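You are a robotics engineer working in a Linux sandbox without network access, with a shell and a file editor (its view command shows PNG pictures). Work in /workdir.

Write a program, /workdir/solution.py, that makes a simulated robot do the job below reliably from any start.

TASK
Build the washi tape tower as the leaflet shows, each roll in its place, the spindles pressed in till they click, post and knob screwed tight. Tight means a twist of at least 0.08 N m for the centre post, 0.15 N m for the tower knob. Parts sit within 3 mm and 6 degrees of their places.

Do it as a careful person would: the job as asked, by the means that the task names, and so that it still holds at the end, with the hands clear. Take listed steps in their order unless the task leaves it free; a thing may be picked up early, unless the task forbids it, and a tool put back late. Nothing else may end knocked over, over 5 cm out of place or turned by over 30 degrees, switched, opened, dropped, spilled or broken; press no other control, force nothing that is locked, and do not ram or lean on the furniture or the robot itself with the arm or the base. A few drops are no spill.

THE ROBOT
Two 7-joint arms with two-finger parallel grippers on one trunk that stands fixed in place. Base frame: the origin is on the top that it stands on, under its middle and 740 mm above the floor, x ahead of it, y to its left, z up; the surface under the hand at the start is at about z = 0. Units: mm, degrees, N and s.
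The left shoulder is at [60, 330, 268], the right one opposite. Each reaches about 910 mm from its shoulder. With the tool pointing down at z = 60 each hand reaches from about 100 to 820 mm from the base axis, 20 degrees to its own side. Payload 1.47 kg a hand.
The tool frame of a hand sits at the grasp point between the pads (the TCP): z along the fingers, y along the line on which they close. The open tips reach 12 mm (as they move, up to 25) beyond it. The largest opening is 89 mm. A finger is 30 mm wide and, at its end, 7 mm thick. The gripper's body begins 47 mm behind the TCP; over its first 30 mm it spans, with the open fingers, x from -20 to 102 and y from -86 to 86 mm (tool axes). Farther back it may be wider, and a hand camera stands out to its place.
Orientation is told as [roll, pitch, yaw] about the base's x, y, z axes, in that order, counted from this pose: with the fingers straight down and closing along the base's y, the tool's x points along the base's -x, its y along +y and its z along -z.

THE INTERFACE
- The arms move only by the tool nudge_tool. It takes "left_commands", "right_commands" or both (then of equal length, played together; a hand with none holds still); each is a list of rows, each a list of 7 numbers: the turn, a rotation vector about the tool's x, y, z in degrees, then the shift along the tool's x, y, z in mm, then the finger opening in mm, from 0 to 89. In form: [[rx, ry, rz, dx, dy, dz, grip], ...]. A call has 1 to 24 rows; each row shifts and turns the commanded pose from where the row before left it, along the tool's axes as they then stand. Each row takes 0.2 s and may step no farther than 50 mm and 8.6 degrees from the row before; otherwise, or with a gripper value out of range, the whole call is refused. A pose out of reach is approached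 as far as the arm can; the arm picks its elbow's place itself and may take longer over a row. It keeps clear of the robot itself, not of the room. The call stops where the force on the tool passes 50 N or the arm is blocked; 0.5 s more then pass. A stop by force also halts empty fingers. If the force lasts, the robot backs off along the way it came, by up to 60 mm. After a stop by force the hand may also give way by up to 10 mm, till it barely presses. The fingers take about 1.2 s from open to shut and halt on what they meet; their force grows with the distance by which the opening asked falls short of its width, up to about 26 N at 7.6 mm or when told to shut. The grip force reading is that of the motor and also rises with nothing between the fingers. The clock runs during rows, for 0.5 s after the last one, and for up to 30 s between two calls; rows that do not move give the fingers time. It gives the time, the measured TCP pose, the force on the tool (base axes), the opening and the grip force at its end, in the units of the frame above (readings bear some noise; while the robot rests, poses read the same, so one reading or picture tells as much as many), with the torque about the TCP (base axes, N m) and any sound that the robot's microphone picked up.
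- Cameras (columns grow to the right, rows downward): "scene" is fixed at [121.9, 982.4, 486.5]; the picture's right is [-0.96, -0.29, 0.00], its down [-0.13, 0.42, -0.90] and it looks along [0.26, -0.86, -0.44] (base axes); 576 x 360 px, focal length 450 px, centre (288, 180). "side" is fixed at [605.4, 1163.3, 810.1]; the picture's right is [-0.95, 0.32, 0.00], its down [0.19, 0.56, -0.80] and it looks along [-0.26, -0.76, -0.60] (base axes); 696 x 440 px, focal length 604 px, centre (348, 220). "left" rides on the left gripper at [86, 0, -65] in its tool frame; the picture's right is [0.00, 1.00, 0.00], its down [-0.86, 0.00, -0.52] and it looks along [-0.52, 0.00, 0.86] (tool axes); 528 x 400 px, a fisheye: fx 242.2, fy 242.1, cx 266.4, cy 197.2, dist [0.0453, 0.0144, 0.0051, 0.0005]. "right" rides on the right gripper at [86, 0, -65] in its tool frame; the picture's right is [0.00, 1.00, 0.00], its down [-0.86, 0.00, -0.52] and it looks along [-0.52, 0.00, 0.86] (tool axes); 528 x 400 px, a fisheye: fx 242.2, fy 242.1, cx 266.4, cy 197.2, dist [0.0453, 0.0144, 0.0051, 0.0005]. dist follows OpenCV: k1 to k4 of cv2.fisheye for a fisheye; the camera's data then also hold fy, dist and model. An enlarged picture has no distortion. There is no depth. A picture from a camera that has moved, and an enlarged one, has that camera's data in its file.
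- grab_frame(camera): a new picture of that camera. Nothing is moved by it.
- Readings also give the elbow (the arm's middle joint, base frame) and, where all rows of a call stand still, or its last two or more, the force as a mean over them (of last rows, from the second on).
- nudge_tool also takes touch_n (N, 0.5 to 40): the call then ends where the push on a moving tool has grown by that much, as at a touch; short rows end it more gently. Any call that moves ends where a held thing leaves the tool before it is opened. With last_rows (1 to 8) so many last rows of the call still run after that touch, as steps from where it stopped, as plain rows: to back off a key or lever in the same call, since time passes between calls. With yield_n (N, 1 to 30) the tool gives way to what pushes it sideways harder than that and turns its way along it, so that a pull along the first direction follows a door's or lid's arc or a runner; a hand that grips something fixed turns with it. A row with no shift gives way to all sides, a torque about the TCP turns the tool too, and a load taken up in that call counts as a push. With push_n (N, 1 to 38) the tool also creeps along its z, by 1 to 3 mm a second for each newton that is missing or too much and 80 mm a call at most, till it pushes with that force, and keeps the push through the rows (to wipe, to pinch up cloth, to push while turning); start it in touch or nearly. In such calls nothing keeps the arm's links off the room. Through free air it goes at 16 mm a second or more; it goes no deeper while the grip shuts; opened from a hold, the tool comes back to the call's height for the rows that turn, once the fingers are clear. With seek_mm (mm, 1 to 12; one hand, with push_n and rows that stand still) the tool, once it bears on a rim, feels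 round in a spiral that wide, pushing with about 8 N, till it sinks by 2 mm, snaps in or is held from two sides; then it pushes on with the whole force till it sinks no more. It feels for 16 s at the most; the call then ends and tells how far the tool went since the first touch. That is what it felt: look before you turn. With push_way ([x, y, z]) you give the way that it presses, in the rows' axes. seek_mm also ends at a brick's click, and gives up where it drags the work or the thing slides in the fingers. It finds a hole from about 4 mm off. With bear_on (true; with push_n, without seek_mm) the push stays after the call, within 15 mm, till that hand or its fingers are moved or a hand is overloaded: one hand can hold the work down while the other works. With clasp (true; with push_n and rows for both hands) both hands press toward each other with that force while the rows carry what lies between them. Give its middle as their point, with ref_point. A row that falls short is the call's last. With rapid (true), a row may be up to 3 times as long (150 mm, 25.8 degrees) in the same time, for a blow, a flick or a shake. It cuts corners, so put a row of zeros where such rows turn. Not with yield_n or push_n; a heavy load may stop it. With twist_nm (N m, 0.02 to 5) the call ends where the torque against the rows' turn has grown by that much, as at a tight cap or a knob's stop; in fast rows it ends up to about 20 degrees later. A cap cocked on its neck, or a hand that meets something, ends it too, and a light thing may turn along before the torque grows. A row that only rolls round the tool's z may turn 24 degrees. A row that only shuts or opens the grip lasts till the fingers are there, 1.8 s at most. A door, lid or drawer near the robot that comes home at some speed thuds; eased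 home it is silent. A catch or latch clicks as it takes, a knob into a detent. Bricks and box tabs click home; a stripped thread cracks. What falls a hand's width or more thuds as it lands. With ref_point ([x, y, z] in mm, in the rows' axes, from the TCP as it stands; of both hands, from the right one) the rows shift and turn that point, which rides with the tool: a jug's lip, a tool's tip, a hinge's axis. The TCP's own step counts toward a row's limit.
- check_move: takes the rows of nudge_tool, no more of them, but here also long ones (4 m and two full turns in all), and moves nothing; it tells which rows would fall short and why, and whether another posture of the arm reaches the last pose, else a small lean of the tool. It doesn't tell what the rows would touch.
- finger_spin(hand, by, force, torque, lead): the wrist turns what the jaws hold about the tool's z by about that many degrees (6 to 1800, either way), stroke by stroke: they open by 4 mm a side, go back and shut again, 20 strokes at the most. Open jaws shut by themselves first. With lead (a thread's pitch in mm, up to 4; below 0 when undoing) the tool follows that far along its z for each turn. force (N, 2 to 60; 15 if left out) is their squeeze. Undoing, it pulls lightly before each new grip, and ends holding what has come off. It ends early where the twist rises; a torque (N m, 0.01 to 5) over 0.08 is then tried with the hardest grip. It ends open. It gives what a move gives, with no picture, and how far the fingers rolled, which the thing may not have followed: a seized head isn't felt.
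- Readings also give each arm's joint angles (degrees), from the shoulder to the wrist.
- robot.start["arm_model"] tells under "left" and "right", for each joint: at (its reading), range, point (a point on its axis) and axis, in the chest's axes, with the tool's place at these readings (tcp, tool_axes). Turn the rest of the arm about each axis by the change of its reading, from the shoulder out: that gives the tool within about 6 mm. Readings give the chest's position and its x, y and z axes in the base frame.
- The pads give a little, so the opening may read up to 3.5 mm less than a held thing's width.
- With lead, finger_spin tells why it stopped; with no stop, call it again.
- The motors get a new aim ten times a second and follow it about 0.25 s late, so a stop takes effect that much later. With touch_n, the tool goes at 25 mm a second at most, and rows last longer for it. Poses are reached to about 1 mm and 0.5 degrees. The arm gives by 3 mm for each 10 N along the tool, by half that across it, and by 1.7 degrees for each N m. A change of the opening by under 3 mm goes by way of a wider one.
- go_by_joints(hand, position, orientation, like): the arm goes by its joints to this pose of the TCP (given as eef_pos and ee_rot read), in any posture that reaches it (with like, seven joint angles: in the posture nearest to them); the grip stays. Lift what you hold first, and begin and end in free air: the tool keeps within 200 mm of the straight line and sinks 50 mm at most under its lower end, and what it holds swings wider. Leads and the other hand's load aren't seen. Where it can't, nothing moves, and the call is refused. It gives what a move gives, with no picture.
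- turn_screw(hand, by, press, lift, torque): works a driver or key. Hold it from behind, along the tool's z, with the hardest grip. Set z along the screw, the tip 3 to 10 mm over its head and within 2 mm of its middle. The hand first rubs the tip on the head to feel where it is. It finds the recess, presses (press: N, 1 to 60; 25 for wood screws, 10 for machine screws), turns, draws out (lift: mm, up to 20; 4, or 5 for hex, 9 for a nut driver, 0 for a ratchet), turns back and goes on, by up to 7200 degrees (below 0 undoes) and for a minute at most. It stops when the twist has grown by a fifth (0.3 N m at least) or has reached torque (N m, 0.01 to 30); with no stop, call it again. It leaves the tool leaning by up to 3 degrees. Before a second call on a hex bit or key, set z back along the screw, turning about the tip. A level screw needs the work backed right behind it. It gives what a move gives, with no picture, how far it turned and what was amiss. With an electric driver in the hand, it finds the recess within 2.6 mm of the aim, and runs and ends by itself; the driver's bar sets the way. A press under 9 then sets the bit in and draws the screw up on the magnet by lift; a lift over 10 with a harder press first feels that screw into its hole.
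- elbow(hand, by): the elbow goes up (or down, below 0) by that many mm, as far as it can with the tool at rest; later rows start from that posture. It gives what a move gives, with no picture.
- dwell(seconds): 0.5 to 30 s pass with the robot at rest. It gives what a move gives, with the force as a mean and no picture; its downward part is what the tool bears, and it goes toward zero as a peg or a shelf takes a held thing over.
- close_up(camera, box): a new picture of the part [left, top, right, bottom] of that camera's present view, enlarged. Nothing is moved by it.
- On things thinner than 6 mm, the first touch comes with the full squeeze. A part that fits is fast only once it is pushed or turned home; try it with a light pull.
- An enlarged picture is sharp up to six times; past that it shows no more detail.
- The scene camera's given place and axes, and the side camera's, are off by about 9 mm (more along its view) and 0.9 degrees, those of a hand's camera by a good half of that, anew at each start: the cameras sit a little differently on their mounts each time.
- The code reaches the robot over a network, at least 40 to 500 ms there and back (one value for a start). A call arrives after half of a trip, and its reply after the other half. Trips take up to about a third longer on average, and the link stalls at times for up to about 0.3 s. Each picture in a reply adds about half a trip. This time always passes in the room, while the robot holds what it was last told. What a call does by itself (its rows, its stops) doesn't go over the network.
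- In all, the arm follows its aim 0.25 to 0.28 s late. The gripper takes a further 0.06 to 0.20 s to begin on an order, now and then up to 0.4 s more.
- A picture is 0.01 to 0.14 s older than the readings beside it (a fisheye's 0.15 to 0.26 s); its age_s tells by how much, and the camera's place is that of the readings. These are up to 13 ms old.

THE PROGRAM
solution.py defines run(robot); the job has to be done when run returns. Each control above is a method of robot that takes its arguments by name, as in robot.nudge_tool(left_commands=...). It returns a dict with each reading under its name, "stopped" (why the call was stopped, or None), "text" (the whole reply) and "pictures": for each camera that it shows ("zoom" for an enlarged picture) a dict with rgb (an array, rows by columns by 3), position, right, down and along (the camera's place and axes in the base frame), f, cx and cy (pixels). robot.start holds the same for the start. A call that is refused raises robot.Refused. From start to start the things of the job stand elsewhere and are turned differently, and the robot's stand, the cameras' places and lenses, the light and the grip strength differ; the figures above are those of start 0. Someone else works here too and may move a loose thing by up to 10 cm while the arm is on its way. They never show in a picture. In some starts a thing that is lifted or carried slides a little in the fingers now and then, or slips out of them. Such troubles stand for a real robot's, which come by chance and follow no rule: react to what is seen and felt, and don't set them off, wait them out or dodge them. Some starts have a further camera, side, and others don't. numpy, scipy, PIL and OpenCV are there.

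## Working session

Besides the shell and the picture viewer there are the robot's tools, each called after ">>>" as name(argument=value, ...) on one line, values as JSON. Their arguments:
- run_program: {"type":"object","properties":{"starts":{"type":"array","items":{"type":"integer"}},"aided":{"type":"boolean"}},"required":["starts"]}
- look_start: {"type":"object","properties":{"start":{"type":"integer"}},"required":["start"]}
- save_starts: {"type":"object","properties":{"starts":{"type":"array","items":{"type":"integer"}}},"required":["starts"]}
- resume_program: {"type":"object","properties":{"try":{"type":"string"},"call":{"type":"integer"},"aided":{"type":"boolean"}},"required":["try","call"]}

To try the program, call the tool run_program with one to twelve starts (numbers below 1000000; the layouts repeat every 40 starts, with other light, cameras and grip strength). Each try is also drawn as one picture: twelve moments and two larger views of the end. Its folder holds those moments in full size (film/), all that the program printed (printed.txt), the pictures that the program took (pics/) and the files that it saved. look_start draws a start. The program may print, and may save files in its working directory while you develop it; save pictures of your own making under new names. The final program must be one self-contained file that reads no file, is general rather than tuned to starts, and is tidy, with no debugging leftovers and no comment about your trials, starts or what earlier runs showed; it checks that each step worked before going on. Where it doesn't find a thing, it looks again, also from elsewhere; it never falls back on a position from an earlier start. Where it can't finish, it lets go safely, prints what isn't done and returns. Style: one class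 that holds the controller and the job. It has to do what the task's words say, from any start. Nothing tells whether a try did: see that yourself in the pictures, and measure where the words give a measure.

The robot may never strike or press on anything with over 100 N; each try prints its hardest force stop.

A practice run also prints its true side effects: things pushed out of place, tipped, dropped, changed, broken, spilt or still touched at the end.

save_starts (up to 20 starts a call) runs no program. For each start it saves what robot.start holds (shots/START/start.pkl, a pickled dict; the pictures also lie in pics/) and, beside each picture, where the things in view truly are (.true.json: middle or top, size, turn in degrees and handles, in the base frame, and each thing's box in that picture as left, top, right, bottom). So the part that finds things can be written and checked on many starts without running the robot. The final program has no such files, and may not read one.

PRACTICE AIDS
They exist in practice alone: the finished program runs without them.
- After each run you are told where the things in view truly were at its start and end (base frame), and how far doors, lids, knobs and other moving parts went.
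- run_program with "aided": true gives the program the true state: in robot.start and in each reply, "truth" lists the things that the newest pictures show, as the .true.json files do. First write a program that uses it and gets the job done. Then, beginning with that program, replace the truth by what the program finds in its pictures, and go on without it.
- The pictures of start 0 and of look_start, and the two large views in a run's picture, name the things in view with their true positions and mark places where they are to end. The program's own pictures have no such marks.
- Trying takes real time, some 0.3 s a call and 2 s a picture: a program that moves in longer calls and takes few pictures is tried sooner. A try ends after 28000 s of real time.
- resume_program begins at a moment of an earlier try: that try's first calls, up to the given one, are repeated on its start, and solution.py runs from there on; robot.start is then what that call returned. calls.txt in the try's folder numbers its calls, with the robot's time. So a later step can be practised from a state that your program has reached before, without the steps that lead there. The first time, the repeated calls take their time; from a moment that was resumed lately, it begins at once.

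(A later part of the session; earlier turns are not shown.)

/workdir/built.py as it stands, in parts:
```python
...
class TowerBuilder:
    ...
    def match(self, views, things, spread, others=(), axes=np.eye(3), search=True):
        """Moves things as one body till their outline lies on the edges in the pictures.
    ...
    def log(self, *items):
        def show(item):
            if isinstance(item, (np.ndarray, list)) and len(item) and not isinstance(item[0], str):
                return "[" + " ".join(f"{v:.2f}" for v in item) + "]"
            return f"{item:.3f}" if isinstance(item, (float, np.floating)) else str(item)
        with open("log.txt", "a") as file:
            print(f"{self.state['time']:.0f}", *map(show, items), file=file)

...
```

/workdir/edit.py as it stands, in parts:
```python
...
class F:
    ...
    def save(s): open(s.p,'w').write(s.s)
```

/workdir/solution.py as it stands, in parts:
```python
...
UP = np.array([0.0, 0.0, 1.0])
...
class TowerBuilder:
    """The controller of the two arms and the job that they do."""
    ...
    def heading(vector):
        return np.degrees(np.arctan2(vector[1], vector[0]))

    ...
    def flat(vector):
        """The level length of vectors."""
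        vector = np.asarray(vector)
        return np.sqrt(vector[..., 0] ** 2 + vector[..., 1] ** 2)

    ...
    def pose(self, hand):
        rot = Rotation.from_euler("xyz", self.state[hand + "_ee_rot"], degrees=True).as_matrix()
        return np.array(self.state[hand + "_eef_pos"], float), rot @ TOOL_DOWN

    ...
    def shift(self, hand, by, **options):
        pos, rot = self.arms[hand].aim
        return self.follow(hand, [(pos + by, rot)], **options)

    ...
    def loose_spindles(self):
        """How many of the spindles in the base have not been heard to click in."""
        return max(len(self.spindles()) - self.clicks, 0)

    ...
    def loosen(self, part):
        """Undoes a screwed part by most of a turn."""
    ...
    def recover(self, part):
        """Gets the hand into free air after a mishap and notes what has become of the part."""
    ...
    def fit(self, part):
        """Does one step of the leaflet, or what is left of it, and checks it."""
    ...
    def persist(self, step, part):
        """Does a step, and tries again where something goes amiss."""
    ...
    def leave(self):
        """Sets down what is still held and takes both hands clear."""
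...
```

```bash
cd /workdir && cat > t39.py <<'E'
import re,glob,sys,numpy as np
rows=[]
for f in sorted(sum([glob.glob(f'runs/{p}_*/log.txt') for p in sys.argv[1:]],[])):
    knob=False;F=None;pop=0
    for l in open(f):
        if 'plan knob' in l: knob=True
        if not knob: continue
        m=re.match(r'(\d+)      press \[.*?\] \[(\S+) (\S+) (\S+)\]',l)
        if m: F=[float(x) for x in m.groups()[1:]]; 
        if m and pop: print('pop outside stroke',f[5:-8],m[1],F); pop=0
        if 'HEARD' in l and 'pop' in l: pop=l.count('pop')
        m=re.match(r'(\d+) stroke (\d+) (\S+) (\w+) twist (\S+) (\d)',l)
        if m:
            kind='free' if m[5]=='None' else 'meet' if float(m[3])>21.5 else 'twist'
            rows.append((kind,np.hypot(*F[:2]),F[2],float(m[3]),pop,f[5:-8])); pop=0
for kind in('free','meet','twist'):
    R=[r for r in rows if r[0]==kind]; print(kind,len(R),'lateral',np.percentile([r[1] for r in R],[10,50,90]).round(1),'z',np.percentile([r[2] for r in R],[10,50,90]).round(1))
    for r in R:
        if r[4]: print('   pop lat %.1f z %.1f turn %.1f'%r[1:4],r[4:])
E
python3 t39.py 026 027 028 033 034 035
```

```text
free 161 lateral [1.4 2.3 3.5] z [3.8 4.8 5.6]
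meet 27 lateral [1.7 2.5 3.6] z [3.5 4.6 5.3]
   pop lat 3.6 z 5.2 turn 210.6 (1, '028_start26')
   pop lat 3.6 z 5.0 turn 245.8 (1, '035_start41')
twist 62 lateral [1.4 3.5 4.2] z [6.4 7.2 8.1]
   pop lat 3.4 z 7.9 turn 18.7 (2, '028_start26')
   pop lat 4.2 z 7.8 turn 15.4 (1, '035_start41')
   pop lat 5.0 z 7.8 turn 13.4 (1, '035_start41')
   pop lat 0.9 z 6.5 turn 16.8 (1, '035_start53')
   pop lat 2.9 z 7.0 turn 0.7 (1, '035_start53')
```

```bash
cd /workdir && cat mk.py; cat > exp13.py <<'E'


class Trial(TowerBuilder):
    variant = 0

    def press(self, hand, tare, load, steps=12):
        knob = self.parts[-1]
        if not (knob.hand and knob.placed and load in (5.0, 8.0)):
            return TowerBuilder.press(self, hand, tare, load, steps)
        if self.variant == 0 or knob.wound < 1900:
            TowerBuilder.press(self, hand, tare, load, steps)
        else:
            for n in range(14):
                force = self.force(hand) - tare
                self.log("     press", self.pose(hand)[0], force)
                if abs(force[2] - load) < 1.0 + 0.12 * load and self.flat(force) < 1.3 + 0.1 * n:
                    break
                self.shift(hand, np.clip((force - load * UP) * [0.13, 0.13, 0.33], -2.0, 2.0), rest=3)
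        self.log("BEFORE", self.variant, load, self.force(hand) - tare, self.state[hand + "_moment"], self.pose(hand)[1][:, 2] * 57.3, self.heading(self.pose(hand)[1][:, 0]))

    def set_grip(self, hand, opening):
        if opening == 0.0:
            self.log("TARE", self.state[hand + "_moment"])
        TowerBuilder.set_grip(self, hand, opening)

    def build(self):
        self.persist(self.prepare, self.base)
        for part in self.parts:
            if "roll" not in part.kind and part.kind != "knob":
                self.persist(self.fit, part)
        knob = self.parts[-1]
        for cycle in range(10):
            self.variant = cycle % 2
            try:
                if knob.fast and not self.loose_spindles():
                    self.loosen(knob)
                self.log("CYCLE", cycle, self.variant)
                self.fit(knob)
            except RuntimeError as mishap:
                self.log("TROUBLE", mishap)
                self.recover(knob)
            print(self.variant, self.loose_spindles(), round(self.heading(self.base.rot[:, 0])), end=" | ")
            if self.state["time"] > 2700:
                break
        self.leave()


def run(robot):
    Trial(robot).build()
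E
python3 mk.py && cat exp13.py >> solution.py && python3 -c "import solution"
```

```text
"""mk.py [exp.py]: builds solution.py (with debugging), optionally with an experiment appended"""
import sys,glob
src=''.join(open(f).read() for f in sorted(glob.glob('/workdir/parts/*.py')))
for e in sys.argv[1:]: src+='\n\n'+open(e).read()
open('/workdir/solution.py','w').write(src)
compile(src,'solution.py','exec'); print(len(src))
97439
```

>>> run_program(starts=[39,31,53,38])

```text
start 39: the program ran to its end; ended at 2194 s after 1243 calls; force stops 0; side effects: none; picture: runs/037_start39/film.png
truly, at the start (base frame, mm): tape tower base middle [384.0, 46.0, 13.0], turned -93.0 degrees; three-armed plate middle [366.0, -117.0, 5.0], turned 77.0 degrees; maple washi roll middle [269.0, 193.0, 8.0], turned -60.0 degrees; striped washi roll middle [88.0, -10.0, 8.0], turned -139.0 degrees; daisy washi roll middle [250.0, 80.0, 8.0], turned 121.0 degrees; spotted washi roll middle [417.0, 199.0, 8.0], turned -64.0 degrees; fern washi roll middle [486.0, 209.0, 8.0], turned -11.0 degrees; striped washi roll middle [236.0, -16.0, 8.0], turned -91.0 degrees; starry washi roll middle [279.0, 334.0, 8.0], turned 96.0 degrees; spotted washi roll middle [398.0, 320.0, 8.0], turned 38.0 degrees; maple washi roll middle [182.0, 367.0, 15.0], turned -39.0 degrees; fern washi roll middle [366.0, 435.0, 8.0], turned -8.0 degrees; starry washi roll middle [527.0, 328.0, 8.0], turned -97.0 degrees; centre post middle [479.0, -101.0, 46.0], turned -89.0 degrees; tape spindle middle [344.0, -238.0, 41.0], turned -110.0 degrees; tape spindle middle [440.0, -281.0, 41.0], turned 93.0 degrees
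truly, at the end (base frame, mm): tape tower base middle [367.0, 24.0, 13.0], turned -128.0 degrees; three-armed plate middle [358.0, 21.0, 86.0], turned 111.0 degrees; maple washi roll middle [269.0, 193.0, 8.0], turned -60.0 degrees; daisy washi roll middle [250.0, 80.0, 8.0], turned 121.0 degrees; spotted washi roll middle [417.0, 199.0, 8.0], turned -64.0 degrees; fern washi roll middle [486.0, 209.0, 8.0], turned -11.0 degrees; striped washi roll middle [236.0, -16.0, 8.0], turned -91.0 degrees; starry washi roll middle [279.0, 334.0, 8.0], turned 96.0 degrees; spotted washi roll middle [398.0, 320.0, 8.0], turned 38.0 degrees; maple washi roll middle [182.0, 367.0, 15.0], turned -39.0 degrees; fern washi roll middle [366.0, 435.0, 8.0], turned -8.0 degrees; starry washi roll middle [527.0, 328.0, 8.0], turned -97.0 degrees; centre post middle [367.0, 24.0, 57.0], turned -126.0 degrees; tape spindle middle [403.0, -5.0, 48.0], turned -92.0 degrees; tape spindle middle [373.0, 70.0, 48.0], turned 164.0 degrees; tape spindle middle [324.0, 7.0, 48.0], turned 49.0 degrees
0 0 -29 | 1 1 -32 | 0 0 -35 | 1 0 -35 | 0 0 -35 | 1 0 -37 | 0 0 -38 | 1 1 -38 | 0 0 -37 | 1 0 -39 |

start 31: the program ran to its end; ended at 2538 s after 1394 calls; force stops 0; side effects: none; picture: runs/037_start31/film.png
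truly, at the start (base frame, mm): tape tower base middle [183.0, 8.0, 13.0], turned 166.0 degrees; three-armed plate middle [342.0, -404.0, 5.0], turned -143.0 degrees; maple washi roll middle [361.0, 336.0, 8.0], turned 91.0 degrees; striped washi roll middle [390.0, -20.0, 8.0], turned 144.0 degrees; daisy washi roll middle [200.0, 143.0, 8.0], turned 78.0 degrees; spotted washi roll middle [451.0, 302.0, 8.0], turned 0.0 degrees; fern washi roll middle [354.0, 150.0, 8.0], turned -179.0 degrees; striped washi roll middle [425.0, 170.0, 8.0], turned 169.0 degrees; starry washi roll middle [177.0, 215.0, 8.0], turned 139.0 degrees; spotted washi roll middle [311.0, 230.0, 8.0], turned 21.0 degrees; maple washi roll middle [231.0, 332.0, 15.0], turned 114.0 degrees; fern washi roll middle [378.0, 54.0, 8.0], turned -101.0 degrees; starry washi roll middle [281.0, 144.0, 8.0], turned -77.0 degrees; centre post middle [441.0, -210.0, 46.0], turned -90.0 degrees; tape spindle middle [211.0, -225.0, 41.0], turned 147.0 degrees; tape spindle middle [309.0, -139.0, 41.0], turned -65.0 degrees
truly, at the end (base frame, mm): tape tower base middle [179.0, 15.0, 13.0], turned 129.0 degrees; three-armed plate middle [186.0, 12.0, 86.0], turned -111.0 degrees; maple washi roll middle [361.0, 336.0, 8.0], turned 91.0 degrees; striped washi roll middle [390.0, -20.0, 8.0], turned 144.0 degrees; daisy washi roll middle [200.0, 143.0, 8.0], turned 78.0 degrees; spotted washi roll middle [451.0, 302.0, 8.0], turned 0.0 degrees; fern washi roll middle [354.0, 150.0, 8.0], turned -179.0 degrees; striped washi roll middle [425.0, 170.0, 8.0], turned 169.0 degrees; starry washi roll middle [177.0, 215.0, 8.0], turned 139.0 degrees; spotted washi roll middle [311.0, 230.0, 8.0], turned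 21.0 degrees; maple washi roll middle [231.0, 332.0, 15.0], turned 114.0 degrees; fern washi roll middle [378.0, 54.0, 8.0], turned -101.0 degrees; starry washi roll middle [281.0, 144.0, 8.0], turned -77.0 degrees; centre post middle [179.0, 15.0, 57.0], turned -132.0 degrees; tape spindle middle [171.0, 60.0, 48.0], turned 45.0 degrees; tape spindle middle [143.0, -14.0, 48.0], turned -141.0 degrees
0 0 -11 | 1 3 -11 | 0 0 -12 | 1 0 -12 | 0 0 -12 | 1 3 -14 | 0 3 -16 | 1 3 -23 | 0 3 -24 | 1 0 -20 |

start 53: the program ran to its end; ended at 2089 s after 1334 calls; force stops 0; side effects: none; picture: runs/037_start53/film.png
truly, at the start (base frame, mm): tape tower base middle [366.0, -54.0, 13.0], turned -87.0 degrees; three-armed plate middle [243.0, -323.0, 5.0], turned -126.0 degrees; maple washi roll middle [268.0, 244.0, 8.0], turned -172.0 degrees; striped washi roll middle [303.0, 69.0, 8.0], turned 34.0 degrees; daisy washi roll middle [143.0, 99.0, 8.0], turned -122.0 degrees; spotted washi roll middle [217.0, 109.0, 8.0], turned -121.0 degrees; fern washi roll middle [483.0, 250.0, 8.0], turned -58.0 degrees; striped washi roll middle [203.0, 337.0, 8.0], turned -102.0 degrees; starry washi roll middle [351.0, 235.0, 8.0], turned -80.0 degrees; spotted washi roll middle [119.0, -5.0, 8.0], turned 61.0 degrees; maple washi roll middle [69.0, 202.0, 15.0], turned -173.0 degrees; fern washi roll middle [305.0, 324.0, 8.0], turned -173.0 degrees; starry washi roll middle [405.0, 150.0, 8.0], turned -66.0 degrees; centre post middle [413.0, -211.0, 46.0], turned -82.0 degrees; tape spindle middle [193.0, -55.0, 41.0], turned -76.0 degrees; tape spindle middle [237.0, 20.0, 41.0], turned -98.0 degrees
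truly, at the end (base frame, mm): tape tower base middle [356.0, -50.0, 13.0], turned -102.0 degrees; three-armed plate middle [365.0, -52.0, 86.0], turned -103.0 degrees; maple washi roll middle [268.0, 244.0, 8.0], turned -172.0 degrees; striped washi roll middle [303.0, 69.0, 8.0], turned 34.0 degrees; daisy washi roll middle [143.0, 99.0, 8.0], turned -122.0 degrees; spotted washi roll middle [217.0, 109.0, 8.0], turned -121.0 degrees; fern washi roll middle [483.0, 250.0, 8.0], turned -58.0 degrees; striped washi roll middle [203.0, 337.0, 8.0], turned -102.0 degrees; starry washi roll middle [351.0, 235.0, 8.0], turned -80.0 degrees; spotted washi roll middle [119.0, -5.0, 8.0], turned 61.0 degrees; maple washi roll middle [69.0, 202.0, 15.0], turned -173.0 degrees; fern washi roll middle [305.0, 324.0, 8.0], turned -173.0 degrees; starry washi roll middle [405.0, 150.0, 8.0], turned -66.0 degrees; centre post middle [356.0, -50.0, 57.0], turned -93.0 degrees; tape spindle middle [342.0, -7.0, 48.0], turned -47.0 degrees; tape spindle middle [326.0, -85.0, 48.0], turned -174.0 degrees
0 3 -6 | 1 0 -7 | 0 0 -8 | 1 0 -8 | 0 0 -7 | 1 0 -7 | 0 0 -9 | 1 1 -8 | 0 0 -13 | 1 0 -12 |

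start 38: the program ran to its end; ended at 2483 s after 1210 calls; force stops 0; side effects: none; picture: runs/037_start38/film.png
truly, at the start (base frame, mm): tape tower base middle [328.0, -40.0, 13.0], turned -93.0 degrees; three-armed plate middle [219.0, -213.0, 5.0], turned 16.0 degrees; maple washi roll middle [49.0, 140.0, 8.0], turned 106.0 degrees; striped washi roll middle [141.0, 266.0, 8.0], turned 15.0 degrees; daisy washi roll middle [376.0, 307.0, 8.0], turned -100.0 degrees; spotted washi roll middle [307.0, 225.0, 8.0], turned -145.0 degrees; fern washi roll middle [131.0, 124.0, 8.0], turned -17.0 degrees; striped washi roll middle [135.0, -94.0, 8.0], turned 27.0 degrees; starry washi roll middle [253.0, 145.0, 8.0], turned 60.0 degrees; spotted washi roll middle [375.0, 145.0, 8.0], turned -7.0 degrees; maple washi roll middle [87.0, 44.0, 15.0], turned 157.0 degrees; fern washi roll middle [386.0, 80.0, 8.0], turned -174.0 degrees; starry washi roll middle [226.0, 229.0, 8.0], turned 137.0 degrees; centre post middle [367.0, -213.0, 46.0], turned -61.0 degrees; tape spindle middle [288.0, 71.0, 41.0], turned -180.0 degrees; tape spindle middle [506.0, -321.0, 41.0], turned 20.0 degrees
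truly, at the end (base frame, mm): tape tower base middle [320.0, -49.0, 13.0], turned -128.0 degrees; three-armed plate middle [321.0, -40.0, 86.0], turned -8.0 degrees; maple washi roll middle [49.0, 140.0, 8.0], turned 106.0 degrees; striped washi roll middle [141.0, 266.0, 8.0], turned 15.0 degrees; daisy washi roll middle [376.0, 307.0, 8.0], turned -100.0 degrees; spotted washi roll middle [307.0, 225.0, 8.0], turned -145.0 degrees; fern washi roll middle [131.0, 124.0, 8.0], turned -17.0 degrees; striped washi roll middle [135.0, -94.0, 8.0], turned 27.0 degrees; starry washi roll middle [253.0, 145.0, 8.0], turned 60.0 degrees; spotted washi roll middle [375.0, 145.0, 8.0], turned -7.0 degrees; maple washi roll middle [87.0, 44.0, 15.0], turned 157.0 degrees; fern washi roll middle [386.0, 80.0, 8.0], turned -174.0 degrees; starry washi roll middle [226.0, 229.0, 8.0], turned 137.0 degrees; centre post middle [320.0, -49.0, 57.0], turned -81.0 degrees; tape spindle middle [277.0, -67.0, 48.0], turned 68.0 degrees; tape spindle middle [326.0, -4.0, 48.0], turned 102.0 degrees
0 0 -20 | 1 0 -19 | 0 0 -21 | 1 2 -29 | 0 0 -31 | 1 0 -36 | 0 0 -35 | 1 2 -38 | 0 0 -39 | 1 0 -38 |
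```

```bash
cd /workdir && cp solution_036.py solution.py && python3 t39.py 037
```

```text
pop outside stroke 037_start31 1152 [0.4, -1.58, 6.13]
pop outside stroke 037_start31 1177 [-2.06, 3.27, 10.4]
pop outside stroke 037_start31 1286 [-0.24, -0.32, 0.72]
pop outside stroke 037_start31 2125 [-1.37, 2.92, 7.79]
pop outside stroke 037_start38 1528 [-0.1, 1.58, 7.16]
pop outside stroke 037_start38 2090 [-3.14, 3.09, 10.01]
pop outside stroke 037_start38 2147 [-2.22, -1.38, 5.29]
pop outside stroke 037_start39 1944 [-0.19, 1.2, 4.7]
pop outside stroke 037_start53 1153 [-2.1, 4.06, 11.3]
pop outside stroke 037_start53 1198 [-0.81, 1.6, 4.42]
free 28 lateral [0.9 2.3 3.3] z [3.8 4.8 5.5]
meet 40 lateral [0.5 1.7 2.8] z [4.2 4.9 5.2]
   pop lat 2.8 z 5.0 turn 219.2 (1, '037_start31')
   pop lat 2.3 z 3.9 turn 233.6 (1, '037_start38')
twist 86 lateral [0.9 1.6 4. ] z [6.5 7.2 8.2]
   pop lat 1.1 z 6.9 turn 1.7 (1, '037_start31')
   pop lat 1.1 z 6.4 turn 16.6 (3, '037_start31')
   pop lat 3.7 z 8.1 turn 16.2 (1, '037_start31')
   pop lat 4.9 z 8.2 turn 5.9 (2, '037_start31')
   pop lat 1.3 z 7.6 turn 21.0 (1, '037_start31')
   pop lat 4.0 z 8.8 turn 16.8 (1, '037_start31')
   pop lat 3.9 z 8.0 turn 2.0 (2, '037_start31')
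   pop lat 1.2 z 6.6 turn 0.9 (1, '037_start38')
   pop lat 0.5 z 6.6 turn 19.6 (1, '037_start38')
   pop lat 1.4 z 8.2 turn 21.0 (1, '037_start39')
   pop lat 1.5 z 6.6 turn 19.3 (1, '037_start39')
   pop lat 3.1 z 7.8 turn 21.0 (2, '037_start53')
   pop lat 2.4 z 6.9 turn 0.2 (1, '037_start53')
   pop lat 0.7 z 7.2 turn 2.6 (1, '037_start53')
```

```bash
cd /workdir && cmp solution.py solution_036.py && echo same && wc -l solution.py && python3 -m py_compile solution.py && grep -nE "open\(|imwrite|pickle|truth|np\.load|np\.save|\.save\(" solution.py; grep -nE "^class |^def |^import |^from " solution.py; grep -niE "start [0-9]|trial|earlier run|debug" solution.py
```

```text
same
1755 solution.py
7:from itertools import product
8:from types import SimpleNamespace
10:import cv2
11:import numpy as np
12:from scipy.ndimage import median_filter, minimum_filter1d
13:from scipy.spatial.transform import Rotation
89:class TowerBuilder:
1754:def run(robot):
591:                    trials = step + scale * spread[free] * random.uniform(-2.0, 2.0, (1500, len(step)))
592:                    index = np.clip(np.rint((trials @ slopes[some].T + reach) / 0.1), 0, len(offsets) - 1)
593:                    step = trials[profiles[some, index.astype(int)].mean(1).argmax()]
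```

>>> run_program(starts=[89,100,131,177], aided=false)

```text
start 89: the program ran to its end; ended at 1564 s after 1018 calls; force stops 0; side effects: none; picture: runs/038_start89/film.png
truly, at the start (base frame, mm): tape tower base middle [408.0, 333.0, 13.0], turned -97.0 degrees; three-armed plate middle [104.0, 183.0, 5.0], turned -14.0 degrees; maple washi roll middle [153.0, 381.0, 8.0], turned -139.0 degrees; striped washi roll middle [331.0, 148.0, 8.0], turned -2.0 degrees; daisy washi roll middle [251.0, 600.0, 8.0], turned -121.0 degrees; spotted washi roll middle [345.0, 511.0, 8.0], turned -52.0 degrees; fern washi roll middle [342.0, 679.0, 8.0], turned -109.0 degrees; striped washi roll middle [276.0, 438.0, 8.0], turned 112.0 degrees; starry washi roll middle [331.0, 587.0, 8.0], turned -167.0 degrees; spotted washi roll middle [518.0, 562.0, 8.0], turned -96.0 degrees; maple washi roll middle [162.0, 621.0, 15.0], turned -160.0 degrees; fern washi roll middle [415.0, 621.0, 8.0], turned 67.0 degrees; starry washi roll middle [215.0, 513.0, 8.0], turned 158.0 degrees; centre post middle [453.0, 151.0, 46.0], turned -124.0 degrees; tape spindle middle [209.0, 195.0, 41.0], turned 43.0 degrees; tape spindle middle [263.0, 316.0, 41.0], turned 113.0 degrees
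truly, at the end (base frame, mm): tape tower base middle [403.0, 333.0, 13.0], turned -142.0 degrees; three-armed plate middle [406.0, 341.0, 86.0], turned -22.0 degrees; maple washi roll middle [421.0, 376.0, 23.0], turned -97.0 degrees; striped washi roll middle [420.0, 376.0, 38.0], turned -29.0 degrees; daisy washi roll middle [420.0, 377.0, 53.0], turned 92.0 degrees; spotted washi roll middle [419.0, 376.0, 68.0], turned 177.0 degrees; fern washi roll middle [357.0, 327.0, 23.0], turned -172.0 degrees; striped washi roll middle [357.0, 325.0, 38.0], turned 78.0 degrees; starry washi roll middle [358.0, 327.0, 53.0], turned 53.0 degrees; spotted washi roll middle [358.0, 326.0, 68.0], turned -173.0 degrees; maple washi roll middle [430.0, 296.0, 30.0], turned 77.0 degrees; fern washi roll middle [430.0, 298.0, 53.0], turned -25.0 degrees; starry washi roll middle [430.0, 298.0, 68.0], turned 55.0 degrees; centre post middle [403.0, 333.0, 57.0], turned -152.0 degrees; tape spindle middle [357.0, 327.0, 48.0], turned -87.0 degrees; tape spindle middle [431.0, 297.0, 48.0], turned -130.0 degrees
orange roll: the left arm was stopped: stopped in row 11 (left hand): the held thing left the tool; the commanded pose is now the measured one
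The tower is built.

start 100: the program ran to its end; ended at 1490 s after 1040 calls; force stops 0; side effects: none; picture: runs/038_start100/film.png
truly, at the start (base frame, mm): tape tower base middle [374.0, 104.0, 13.0], turned -90.0 degrees; three-armed plate middle [191.0, -174.0, 5.0], turned 42.0 degrees; maple washi roll middle [310.0, 343.0, 8.0], turned -53.0 degrees; striped washi roll middle [252.0, 262.0, 8.0], turned -98.0 degrees; daisy washi roll middle [251.0, 146.0, 8.0], turned -154.0 degrees; spotted washi roll middle [333.0, 446.0, 8.0], turned -53.0 degrees; fern washi roll middle [362.0, 226.0, 8.0], turned 155.0 degrees; striped washi roll middle [244.0, 74.0, 8.0], turned 31.0 degrees; starry washi roll middle [543.0, 369.0, 8.0], turned 174.0 degrees; spotted washi roll middle [164.0, 69.0, 8.0], turned -130.0 degrees; maple washi roll middle [382.0, 343.0, 15.0], turned 111.0 degrees; fern washi roll middle [138.0, 238.0, 8.0], turned -26.0 degrees; starry washi roll middle [472.0, 322.0, 8.0], turned 79.0 degrees; centre post middle [464.0, -53.0, 46.0], turned -107.0 degrees; tape spindle middle [486.0, 45.0, 41.0], turned -31.0 degrees; tape spindle middle [547.0, -219.0, 41.0], turned -40.0 degrees
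truly, at the end (base frame, mm): tape tower base middle [370.0, 99.0, 13.0], turned -108.0 degrees; three-armed plate middle [368.0, 107.0, 86.0], turned 12.0 degrees; maple washi roll middle [361.0, 146.0, 23.0], turned -120.0 degrees; striped washi roll middle [362.0, 145.0, 38.0], turned 29.0 degrees; daisy washi roll middle [361.0, 146.0, 53.0], turned -173.0 degrees; spotted washi roll middle [362.0, 145.0, 68.0], turned -152.0 degrees; fern washi roll middle [338.0, 69.0, 23.0], turned 78.0 degrees; striped washi roll middle [338.0, 69.0, 38.0], turned 22.0 degrees; starry washi roll middle [338.0, 68.0, 53.0], turned -48.0 degrees; spotted washi roll middle [338.0, 67.0, 68.0], turned 154.0 degrees; maple washi roll middle [415.0, 87.0, 30.0], turned 92.0 degrees; fern washi roll middle [415.0, 87.0, 53.0], turned 4.0 degrees; starry washi roll middle [414.0, 86.0, 68.0], turned 23.0 degrees; centre post middle [370.0, 99.0, 57.0], turned -117.0 degrees; tape spindle middle [414.0, 85.0, 48.0], turned -9.0 degrees; tape spindle middle [336.0, 68.0, 48.0], turned -26.0 degrees
The tower is built.

start 131: the program ran to its end; ended at 1702 s after 1101 calls; force stops 0; side effects: none; picture: runs/038_start131/film.png
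truly, at the start (base frame, mm): tape tower base middle [429.0, 50.0, 13.0], turned -78.0 degrees; three-armed plate middle [310.0, -273.0, 5.0], turned 174.0 degrees; maple washi roll middle [333.0, 383.0, 8.0], turned -74.0 degrees; striped washi roll middle [288.0, 191.0, 8.0], turned -46.0 degrees; daisy washi roll middle [452.0, 417.0, 8.0], turned 75.0 degrees; spotted washi roll middle [476.0, 222.0, 8.0], turned -100.0 degrees; fern washi roll middle [230.0, 374.0, 8.0], turned 123.0 degrees; striped washi roll middle [376.0, 224.0, 8.0], turned 121.0 degrees; starry washi roll middle [447.0, 319.0, 8.0], turned -153.0 degrees; spotted washi roll middle [268.0, 104.0, 8.0], turned -151.0 degrees; maple washi roll middle [379.0, 318.0, 15.0], turned 81.0 degrees; fern washi roll middle [149.0, 8.0, 8.0], turned -44.0 degrees; starry washi roll middle [174.0, 274.0, 8.0], turned 162.0 degrees; centre post middle [406.0, -88.0, 46.0], turned -93.0 degrees; tape spindle middle [259.0, -71.0, 41.0], turned 27.0 degrees; tape spindle middle [478.0, -232.0, 41.0], turned -136.0 degrees
truly, at the end (base frame, mm): tape tower base middle [426.0, 64.0, 13.0], turned -154.0 degrees; three-armed plate middle [417.0, 64.0, 86.0], turned 86.0 degrees; maple washi roll middle [451.0, 101.0, 23.0], turned -28.0 degrees; striped washi roll middle [452.0, 101.0, 38.0], turned 41.0 degrees; daisy washi roll middle [452.0, 103.0, 53.0], turned 104.0 degrees; spotted washi roll middle [451.0, 103.0, 68.0], turned -164.0 degrees; fern washi roll middle [381.0, 67.0, 23.0], turned -77.0 degrees; striped washi roll middle [381.0, 67.0, 38.0], turned 119.0 degrees; starry washi roll middle [381.0, 67.0, 53.0], turned 180.0 degrees; spotted washi roll middle [381.0, 67.0, 68.0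], turned -116.0 degrees; maple washi roll middle [446.0, 24.0, 30.0], turned -32.0 degrees; fern washi roll middle [445.0, 24.0, 53.0], turned -37.0 degrees; starry washi roll middle [446.0, 23.0, 68.0], turned 123.0 degrees; centre post middle [426.0, 64.0, 57.0], turned -154.0 degrees; tape spindle middle [446.0, 23.0, 48.0], turned 23.0 degrees; tape spindle middle [380.0, 67.0, 48.0], turned 87.0 degrees
brown roll: it is not where it was seen
knob: a spindle has popped out
The tower is built.

start 177: the program ran to its end; ended at 1670 s after 952 calls; force stops 0; side effects: none; picture: runs/038_start177/film.png
truly, at the start (base frame, mm): tape tower base middle [401.0, 1.0, 13.0], turned -86.0 degrees; three-armed plate middle [143.0, -102.0, 5.0], turned -23.0 degrees; maple washi roll middle [539.0, 300.0, 8.0], turned -48.0 degrees; striped washi roll middle [229.0, 207.0, 8.0], turned 8.0 degrees; daisy washi roll middle [439.0, 233.0, 8.0], turned 136.0 degrees; spotted washi roll middle [420.0, 147.0, 8.0], turned -163.0 degrees; fern washi roll middle [352.0, 189.0, 8.0], turned -171.0 degrees; striped washi roll middle [142.0, 91.0, 8.0], turned -62.0 degrees; starry washi roll middle [393.0, 357.0, 8.0], turned 33.0 degrees; spotted washi roll middle [116.0, 225.0, 8.0], turned 155.0 degrees; maple washi roll middle [263.0, 353.0, 15.0], turned -91.0 degrees; fern washi roll middle [360.0, 287.0, 8.0], turned -97.0 degrees; starry washi roll middle [267.0, 105.0, 8.0], turned 107.0 degrees; centre post middle [473.0, -150.0, 46.0], turned -86.0 degrees; tape spindle middle [511.0, 10.0, 41.0], turned -102.0 degrees; tape spindle middle [282.0, -49.0, 41.0], turned -144.0 degrees
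truly, at the end (base frame, mm): tape tower base middle [398.0, -8.0, 13.0], turned -102.0 degrees; three-armed plate middle [396.0, 0.0, 86.0], turned 18.0 degrees; maple washi roll middle [384.0, 36.0, 23.0], turned -102.0 degrees; striped washi roll middle [383.0, 36.0, 38.0], turned -12.0 degrees; daisy washi roll middle [384.0, 36.0, 53.0], turned 55.0 degrees; spotted washi roll middle [385.0, 36.0, 68.0], turned 153.0 degrees; fern washi roll middle [366.0, -42.0, 23.0], turned 82.0 degrees; striped washi roll middle [367.0, -41.0, 38.0], turned -121.0 degrees; starry washi roll middle [367.0, -42.0, 53.0], turned -104.0 degrees; spotted washi roll middle [367.0, -42.0, 68.0], turned 84.0 degrees; maple washi roll middle [443.0, -18.0, 30.0], turned -132.0 degrees; fern washi roll middle [443.0, -18.0, 53.0], turned -148.0 degrees; starry washi roll middle [444.0, -19.0, 68.0], turned 135.0 degrees; centre post middle [398.0, -8.0, 57.0], turned 61.0 degrees; tape spindle middle [367.0, -42.0, 48.0], turned -101.0 degrees; tape spindle middle [443.0, -18.0, 48.0], turned -102.0 degrees
centre post: the left arm was stopped: stopped in row 7 (left hand): the held thing left the tool; the commanded pose is now the measured one
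brown roll: the left arm was stopped: stopped in row 1 (left hand): the held thing left the tool; the commanded pose is now the measured one
The tower is built.
```

View /workdir/runs/038_start89/film.png

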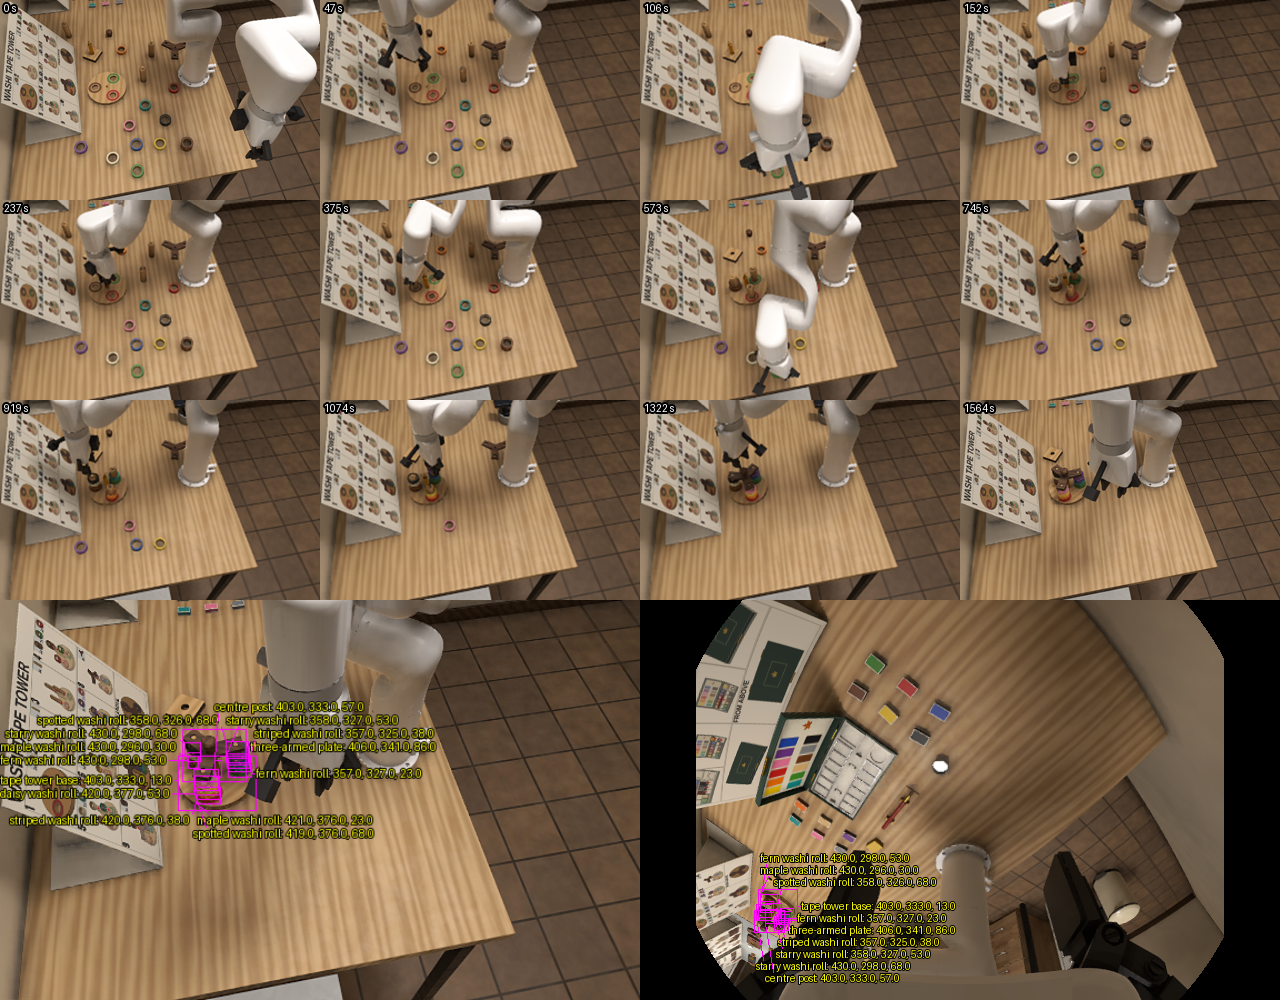

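```bash
cd /workdir && for s in 89 100 131 177; do echo $s; ls runs/038_start$s/film | tail -4; ls runs/038_start$s/pics/*.png | tail -4; done; cmp solution.py solution_036.py && echo same
```

```text
89
08_919s.png
09_1074s.png
10_1322s.png
11_1564s.png
runs/038_start89/pics/921_zoom.png
runs/038_start89/pics/928_zoom.png
runs/038_start89/pics/939_zoom.png
runs/038_start89/pics/964_zoom.png
100
08_880s.png
09_1085s.png
10_1273s.png
11_1490s.png
runs/038_start100/pics/951_zoom.png
runs/038_start100/pics/958_zoom.png
runs/038_start100/pics/969_zoom.png
runs/038_start100/pics/987_zoom.png
131
08_926s.png
09_1139s.png
10_1400s.png
11_1702s.png
runs/038_start131/pics/865_zoom.png
runs/038_start131/pics/877_zoom.png
runs/038_start131/pics/885_zoom.png
runs/038_start131/pics/906_zoom.png
177
08_984s.png
09_1151s.png
10_1415s.png
11_1670s.png
runs/038_start177/pics/869_zoom.png
runs/038_start177/pics/875_zoom.png
runs/038_start177/pics/885_zoom.png
runs/038_start177/pics/904_zoom.png
same
```

```bash
cd /workdir && python3 - <<'E'
import glob,os
from PIL import Image,ImageDraw
W=400
out=Image.new('RGB',(4*W,W+260))
for i,s in enumerate([89,100,131,177]):
    fs=sorted(glob.glob(f'runs/038_start{s}/pics/*_zoom.png'),key=lambda f:int(os.path.basename(f).split('_')[0]))
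    im=Image.open(fs[-1]).convert('RGB'); im.thumbnail((W,W)); out.paste(im,(i*W,0))
    f=sorted(glob.glob(f'runs/038_start{s}/film/11_*.png'))[-1]
    im=Image.open(f).convert('RGB'); im.thumbnail((W,260)); out.paste(im,(i*W,W))
    ImageDraw.Draw(out).text((i*W+4,4),f'{s} {os.path.basename(fs[-1])}',fill='yellow')
out.save('/tmp/last038.png')
E
```

```text
(no output)
```

View /tmp/last038.png

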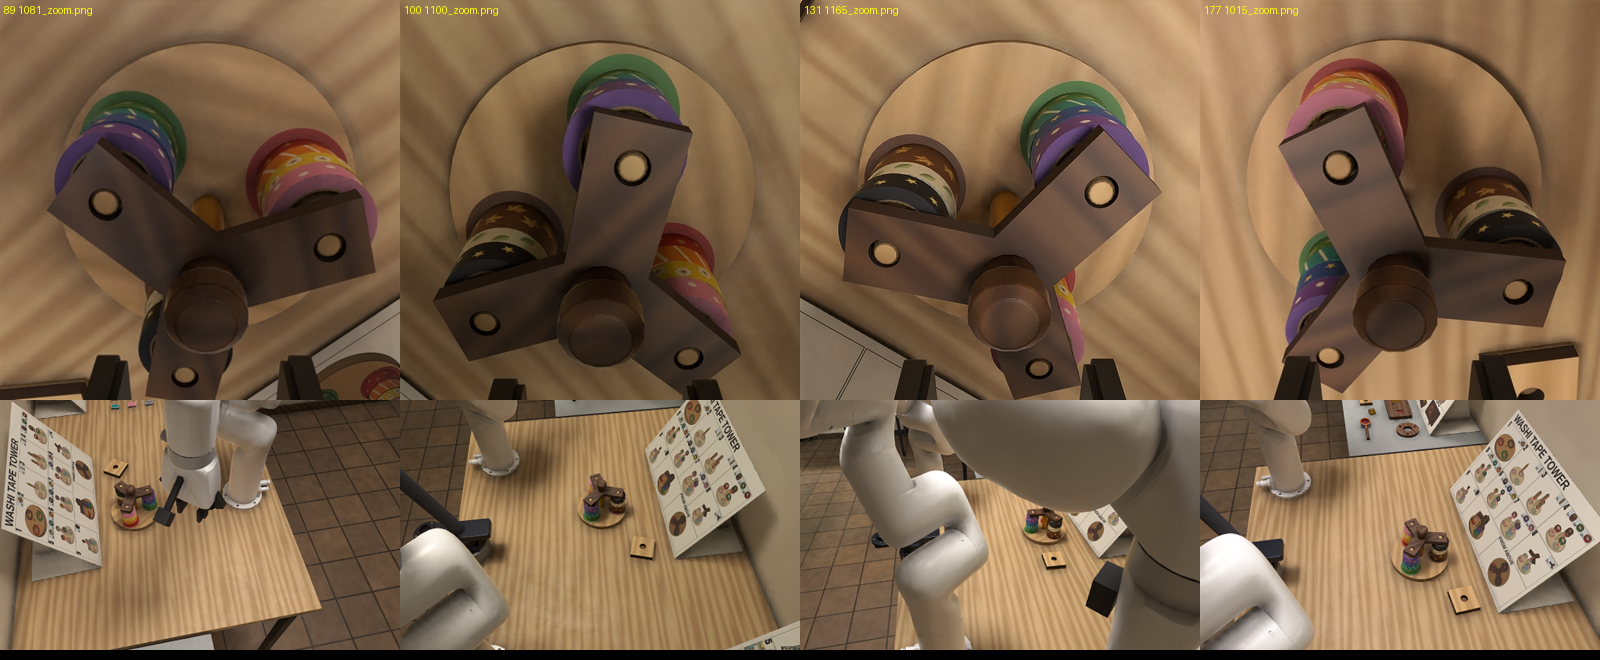

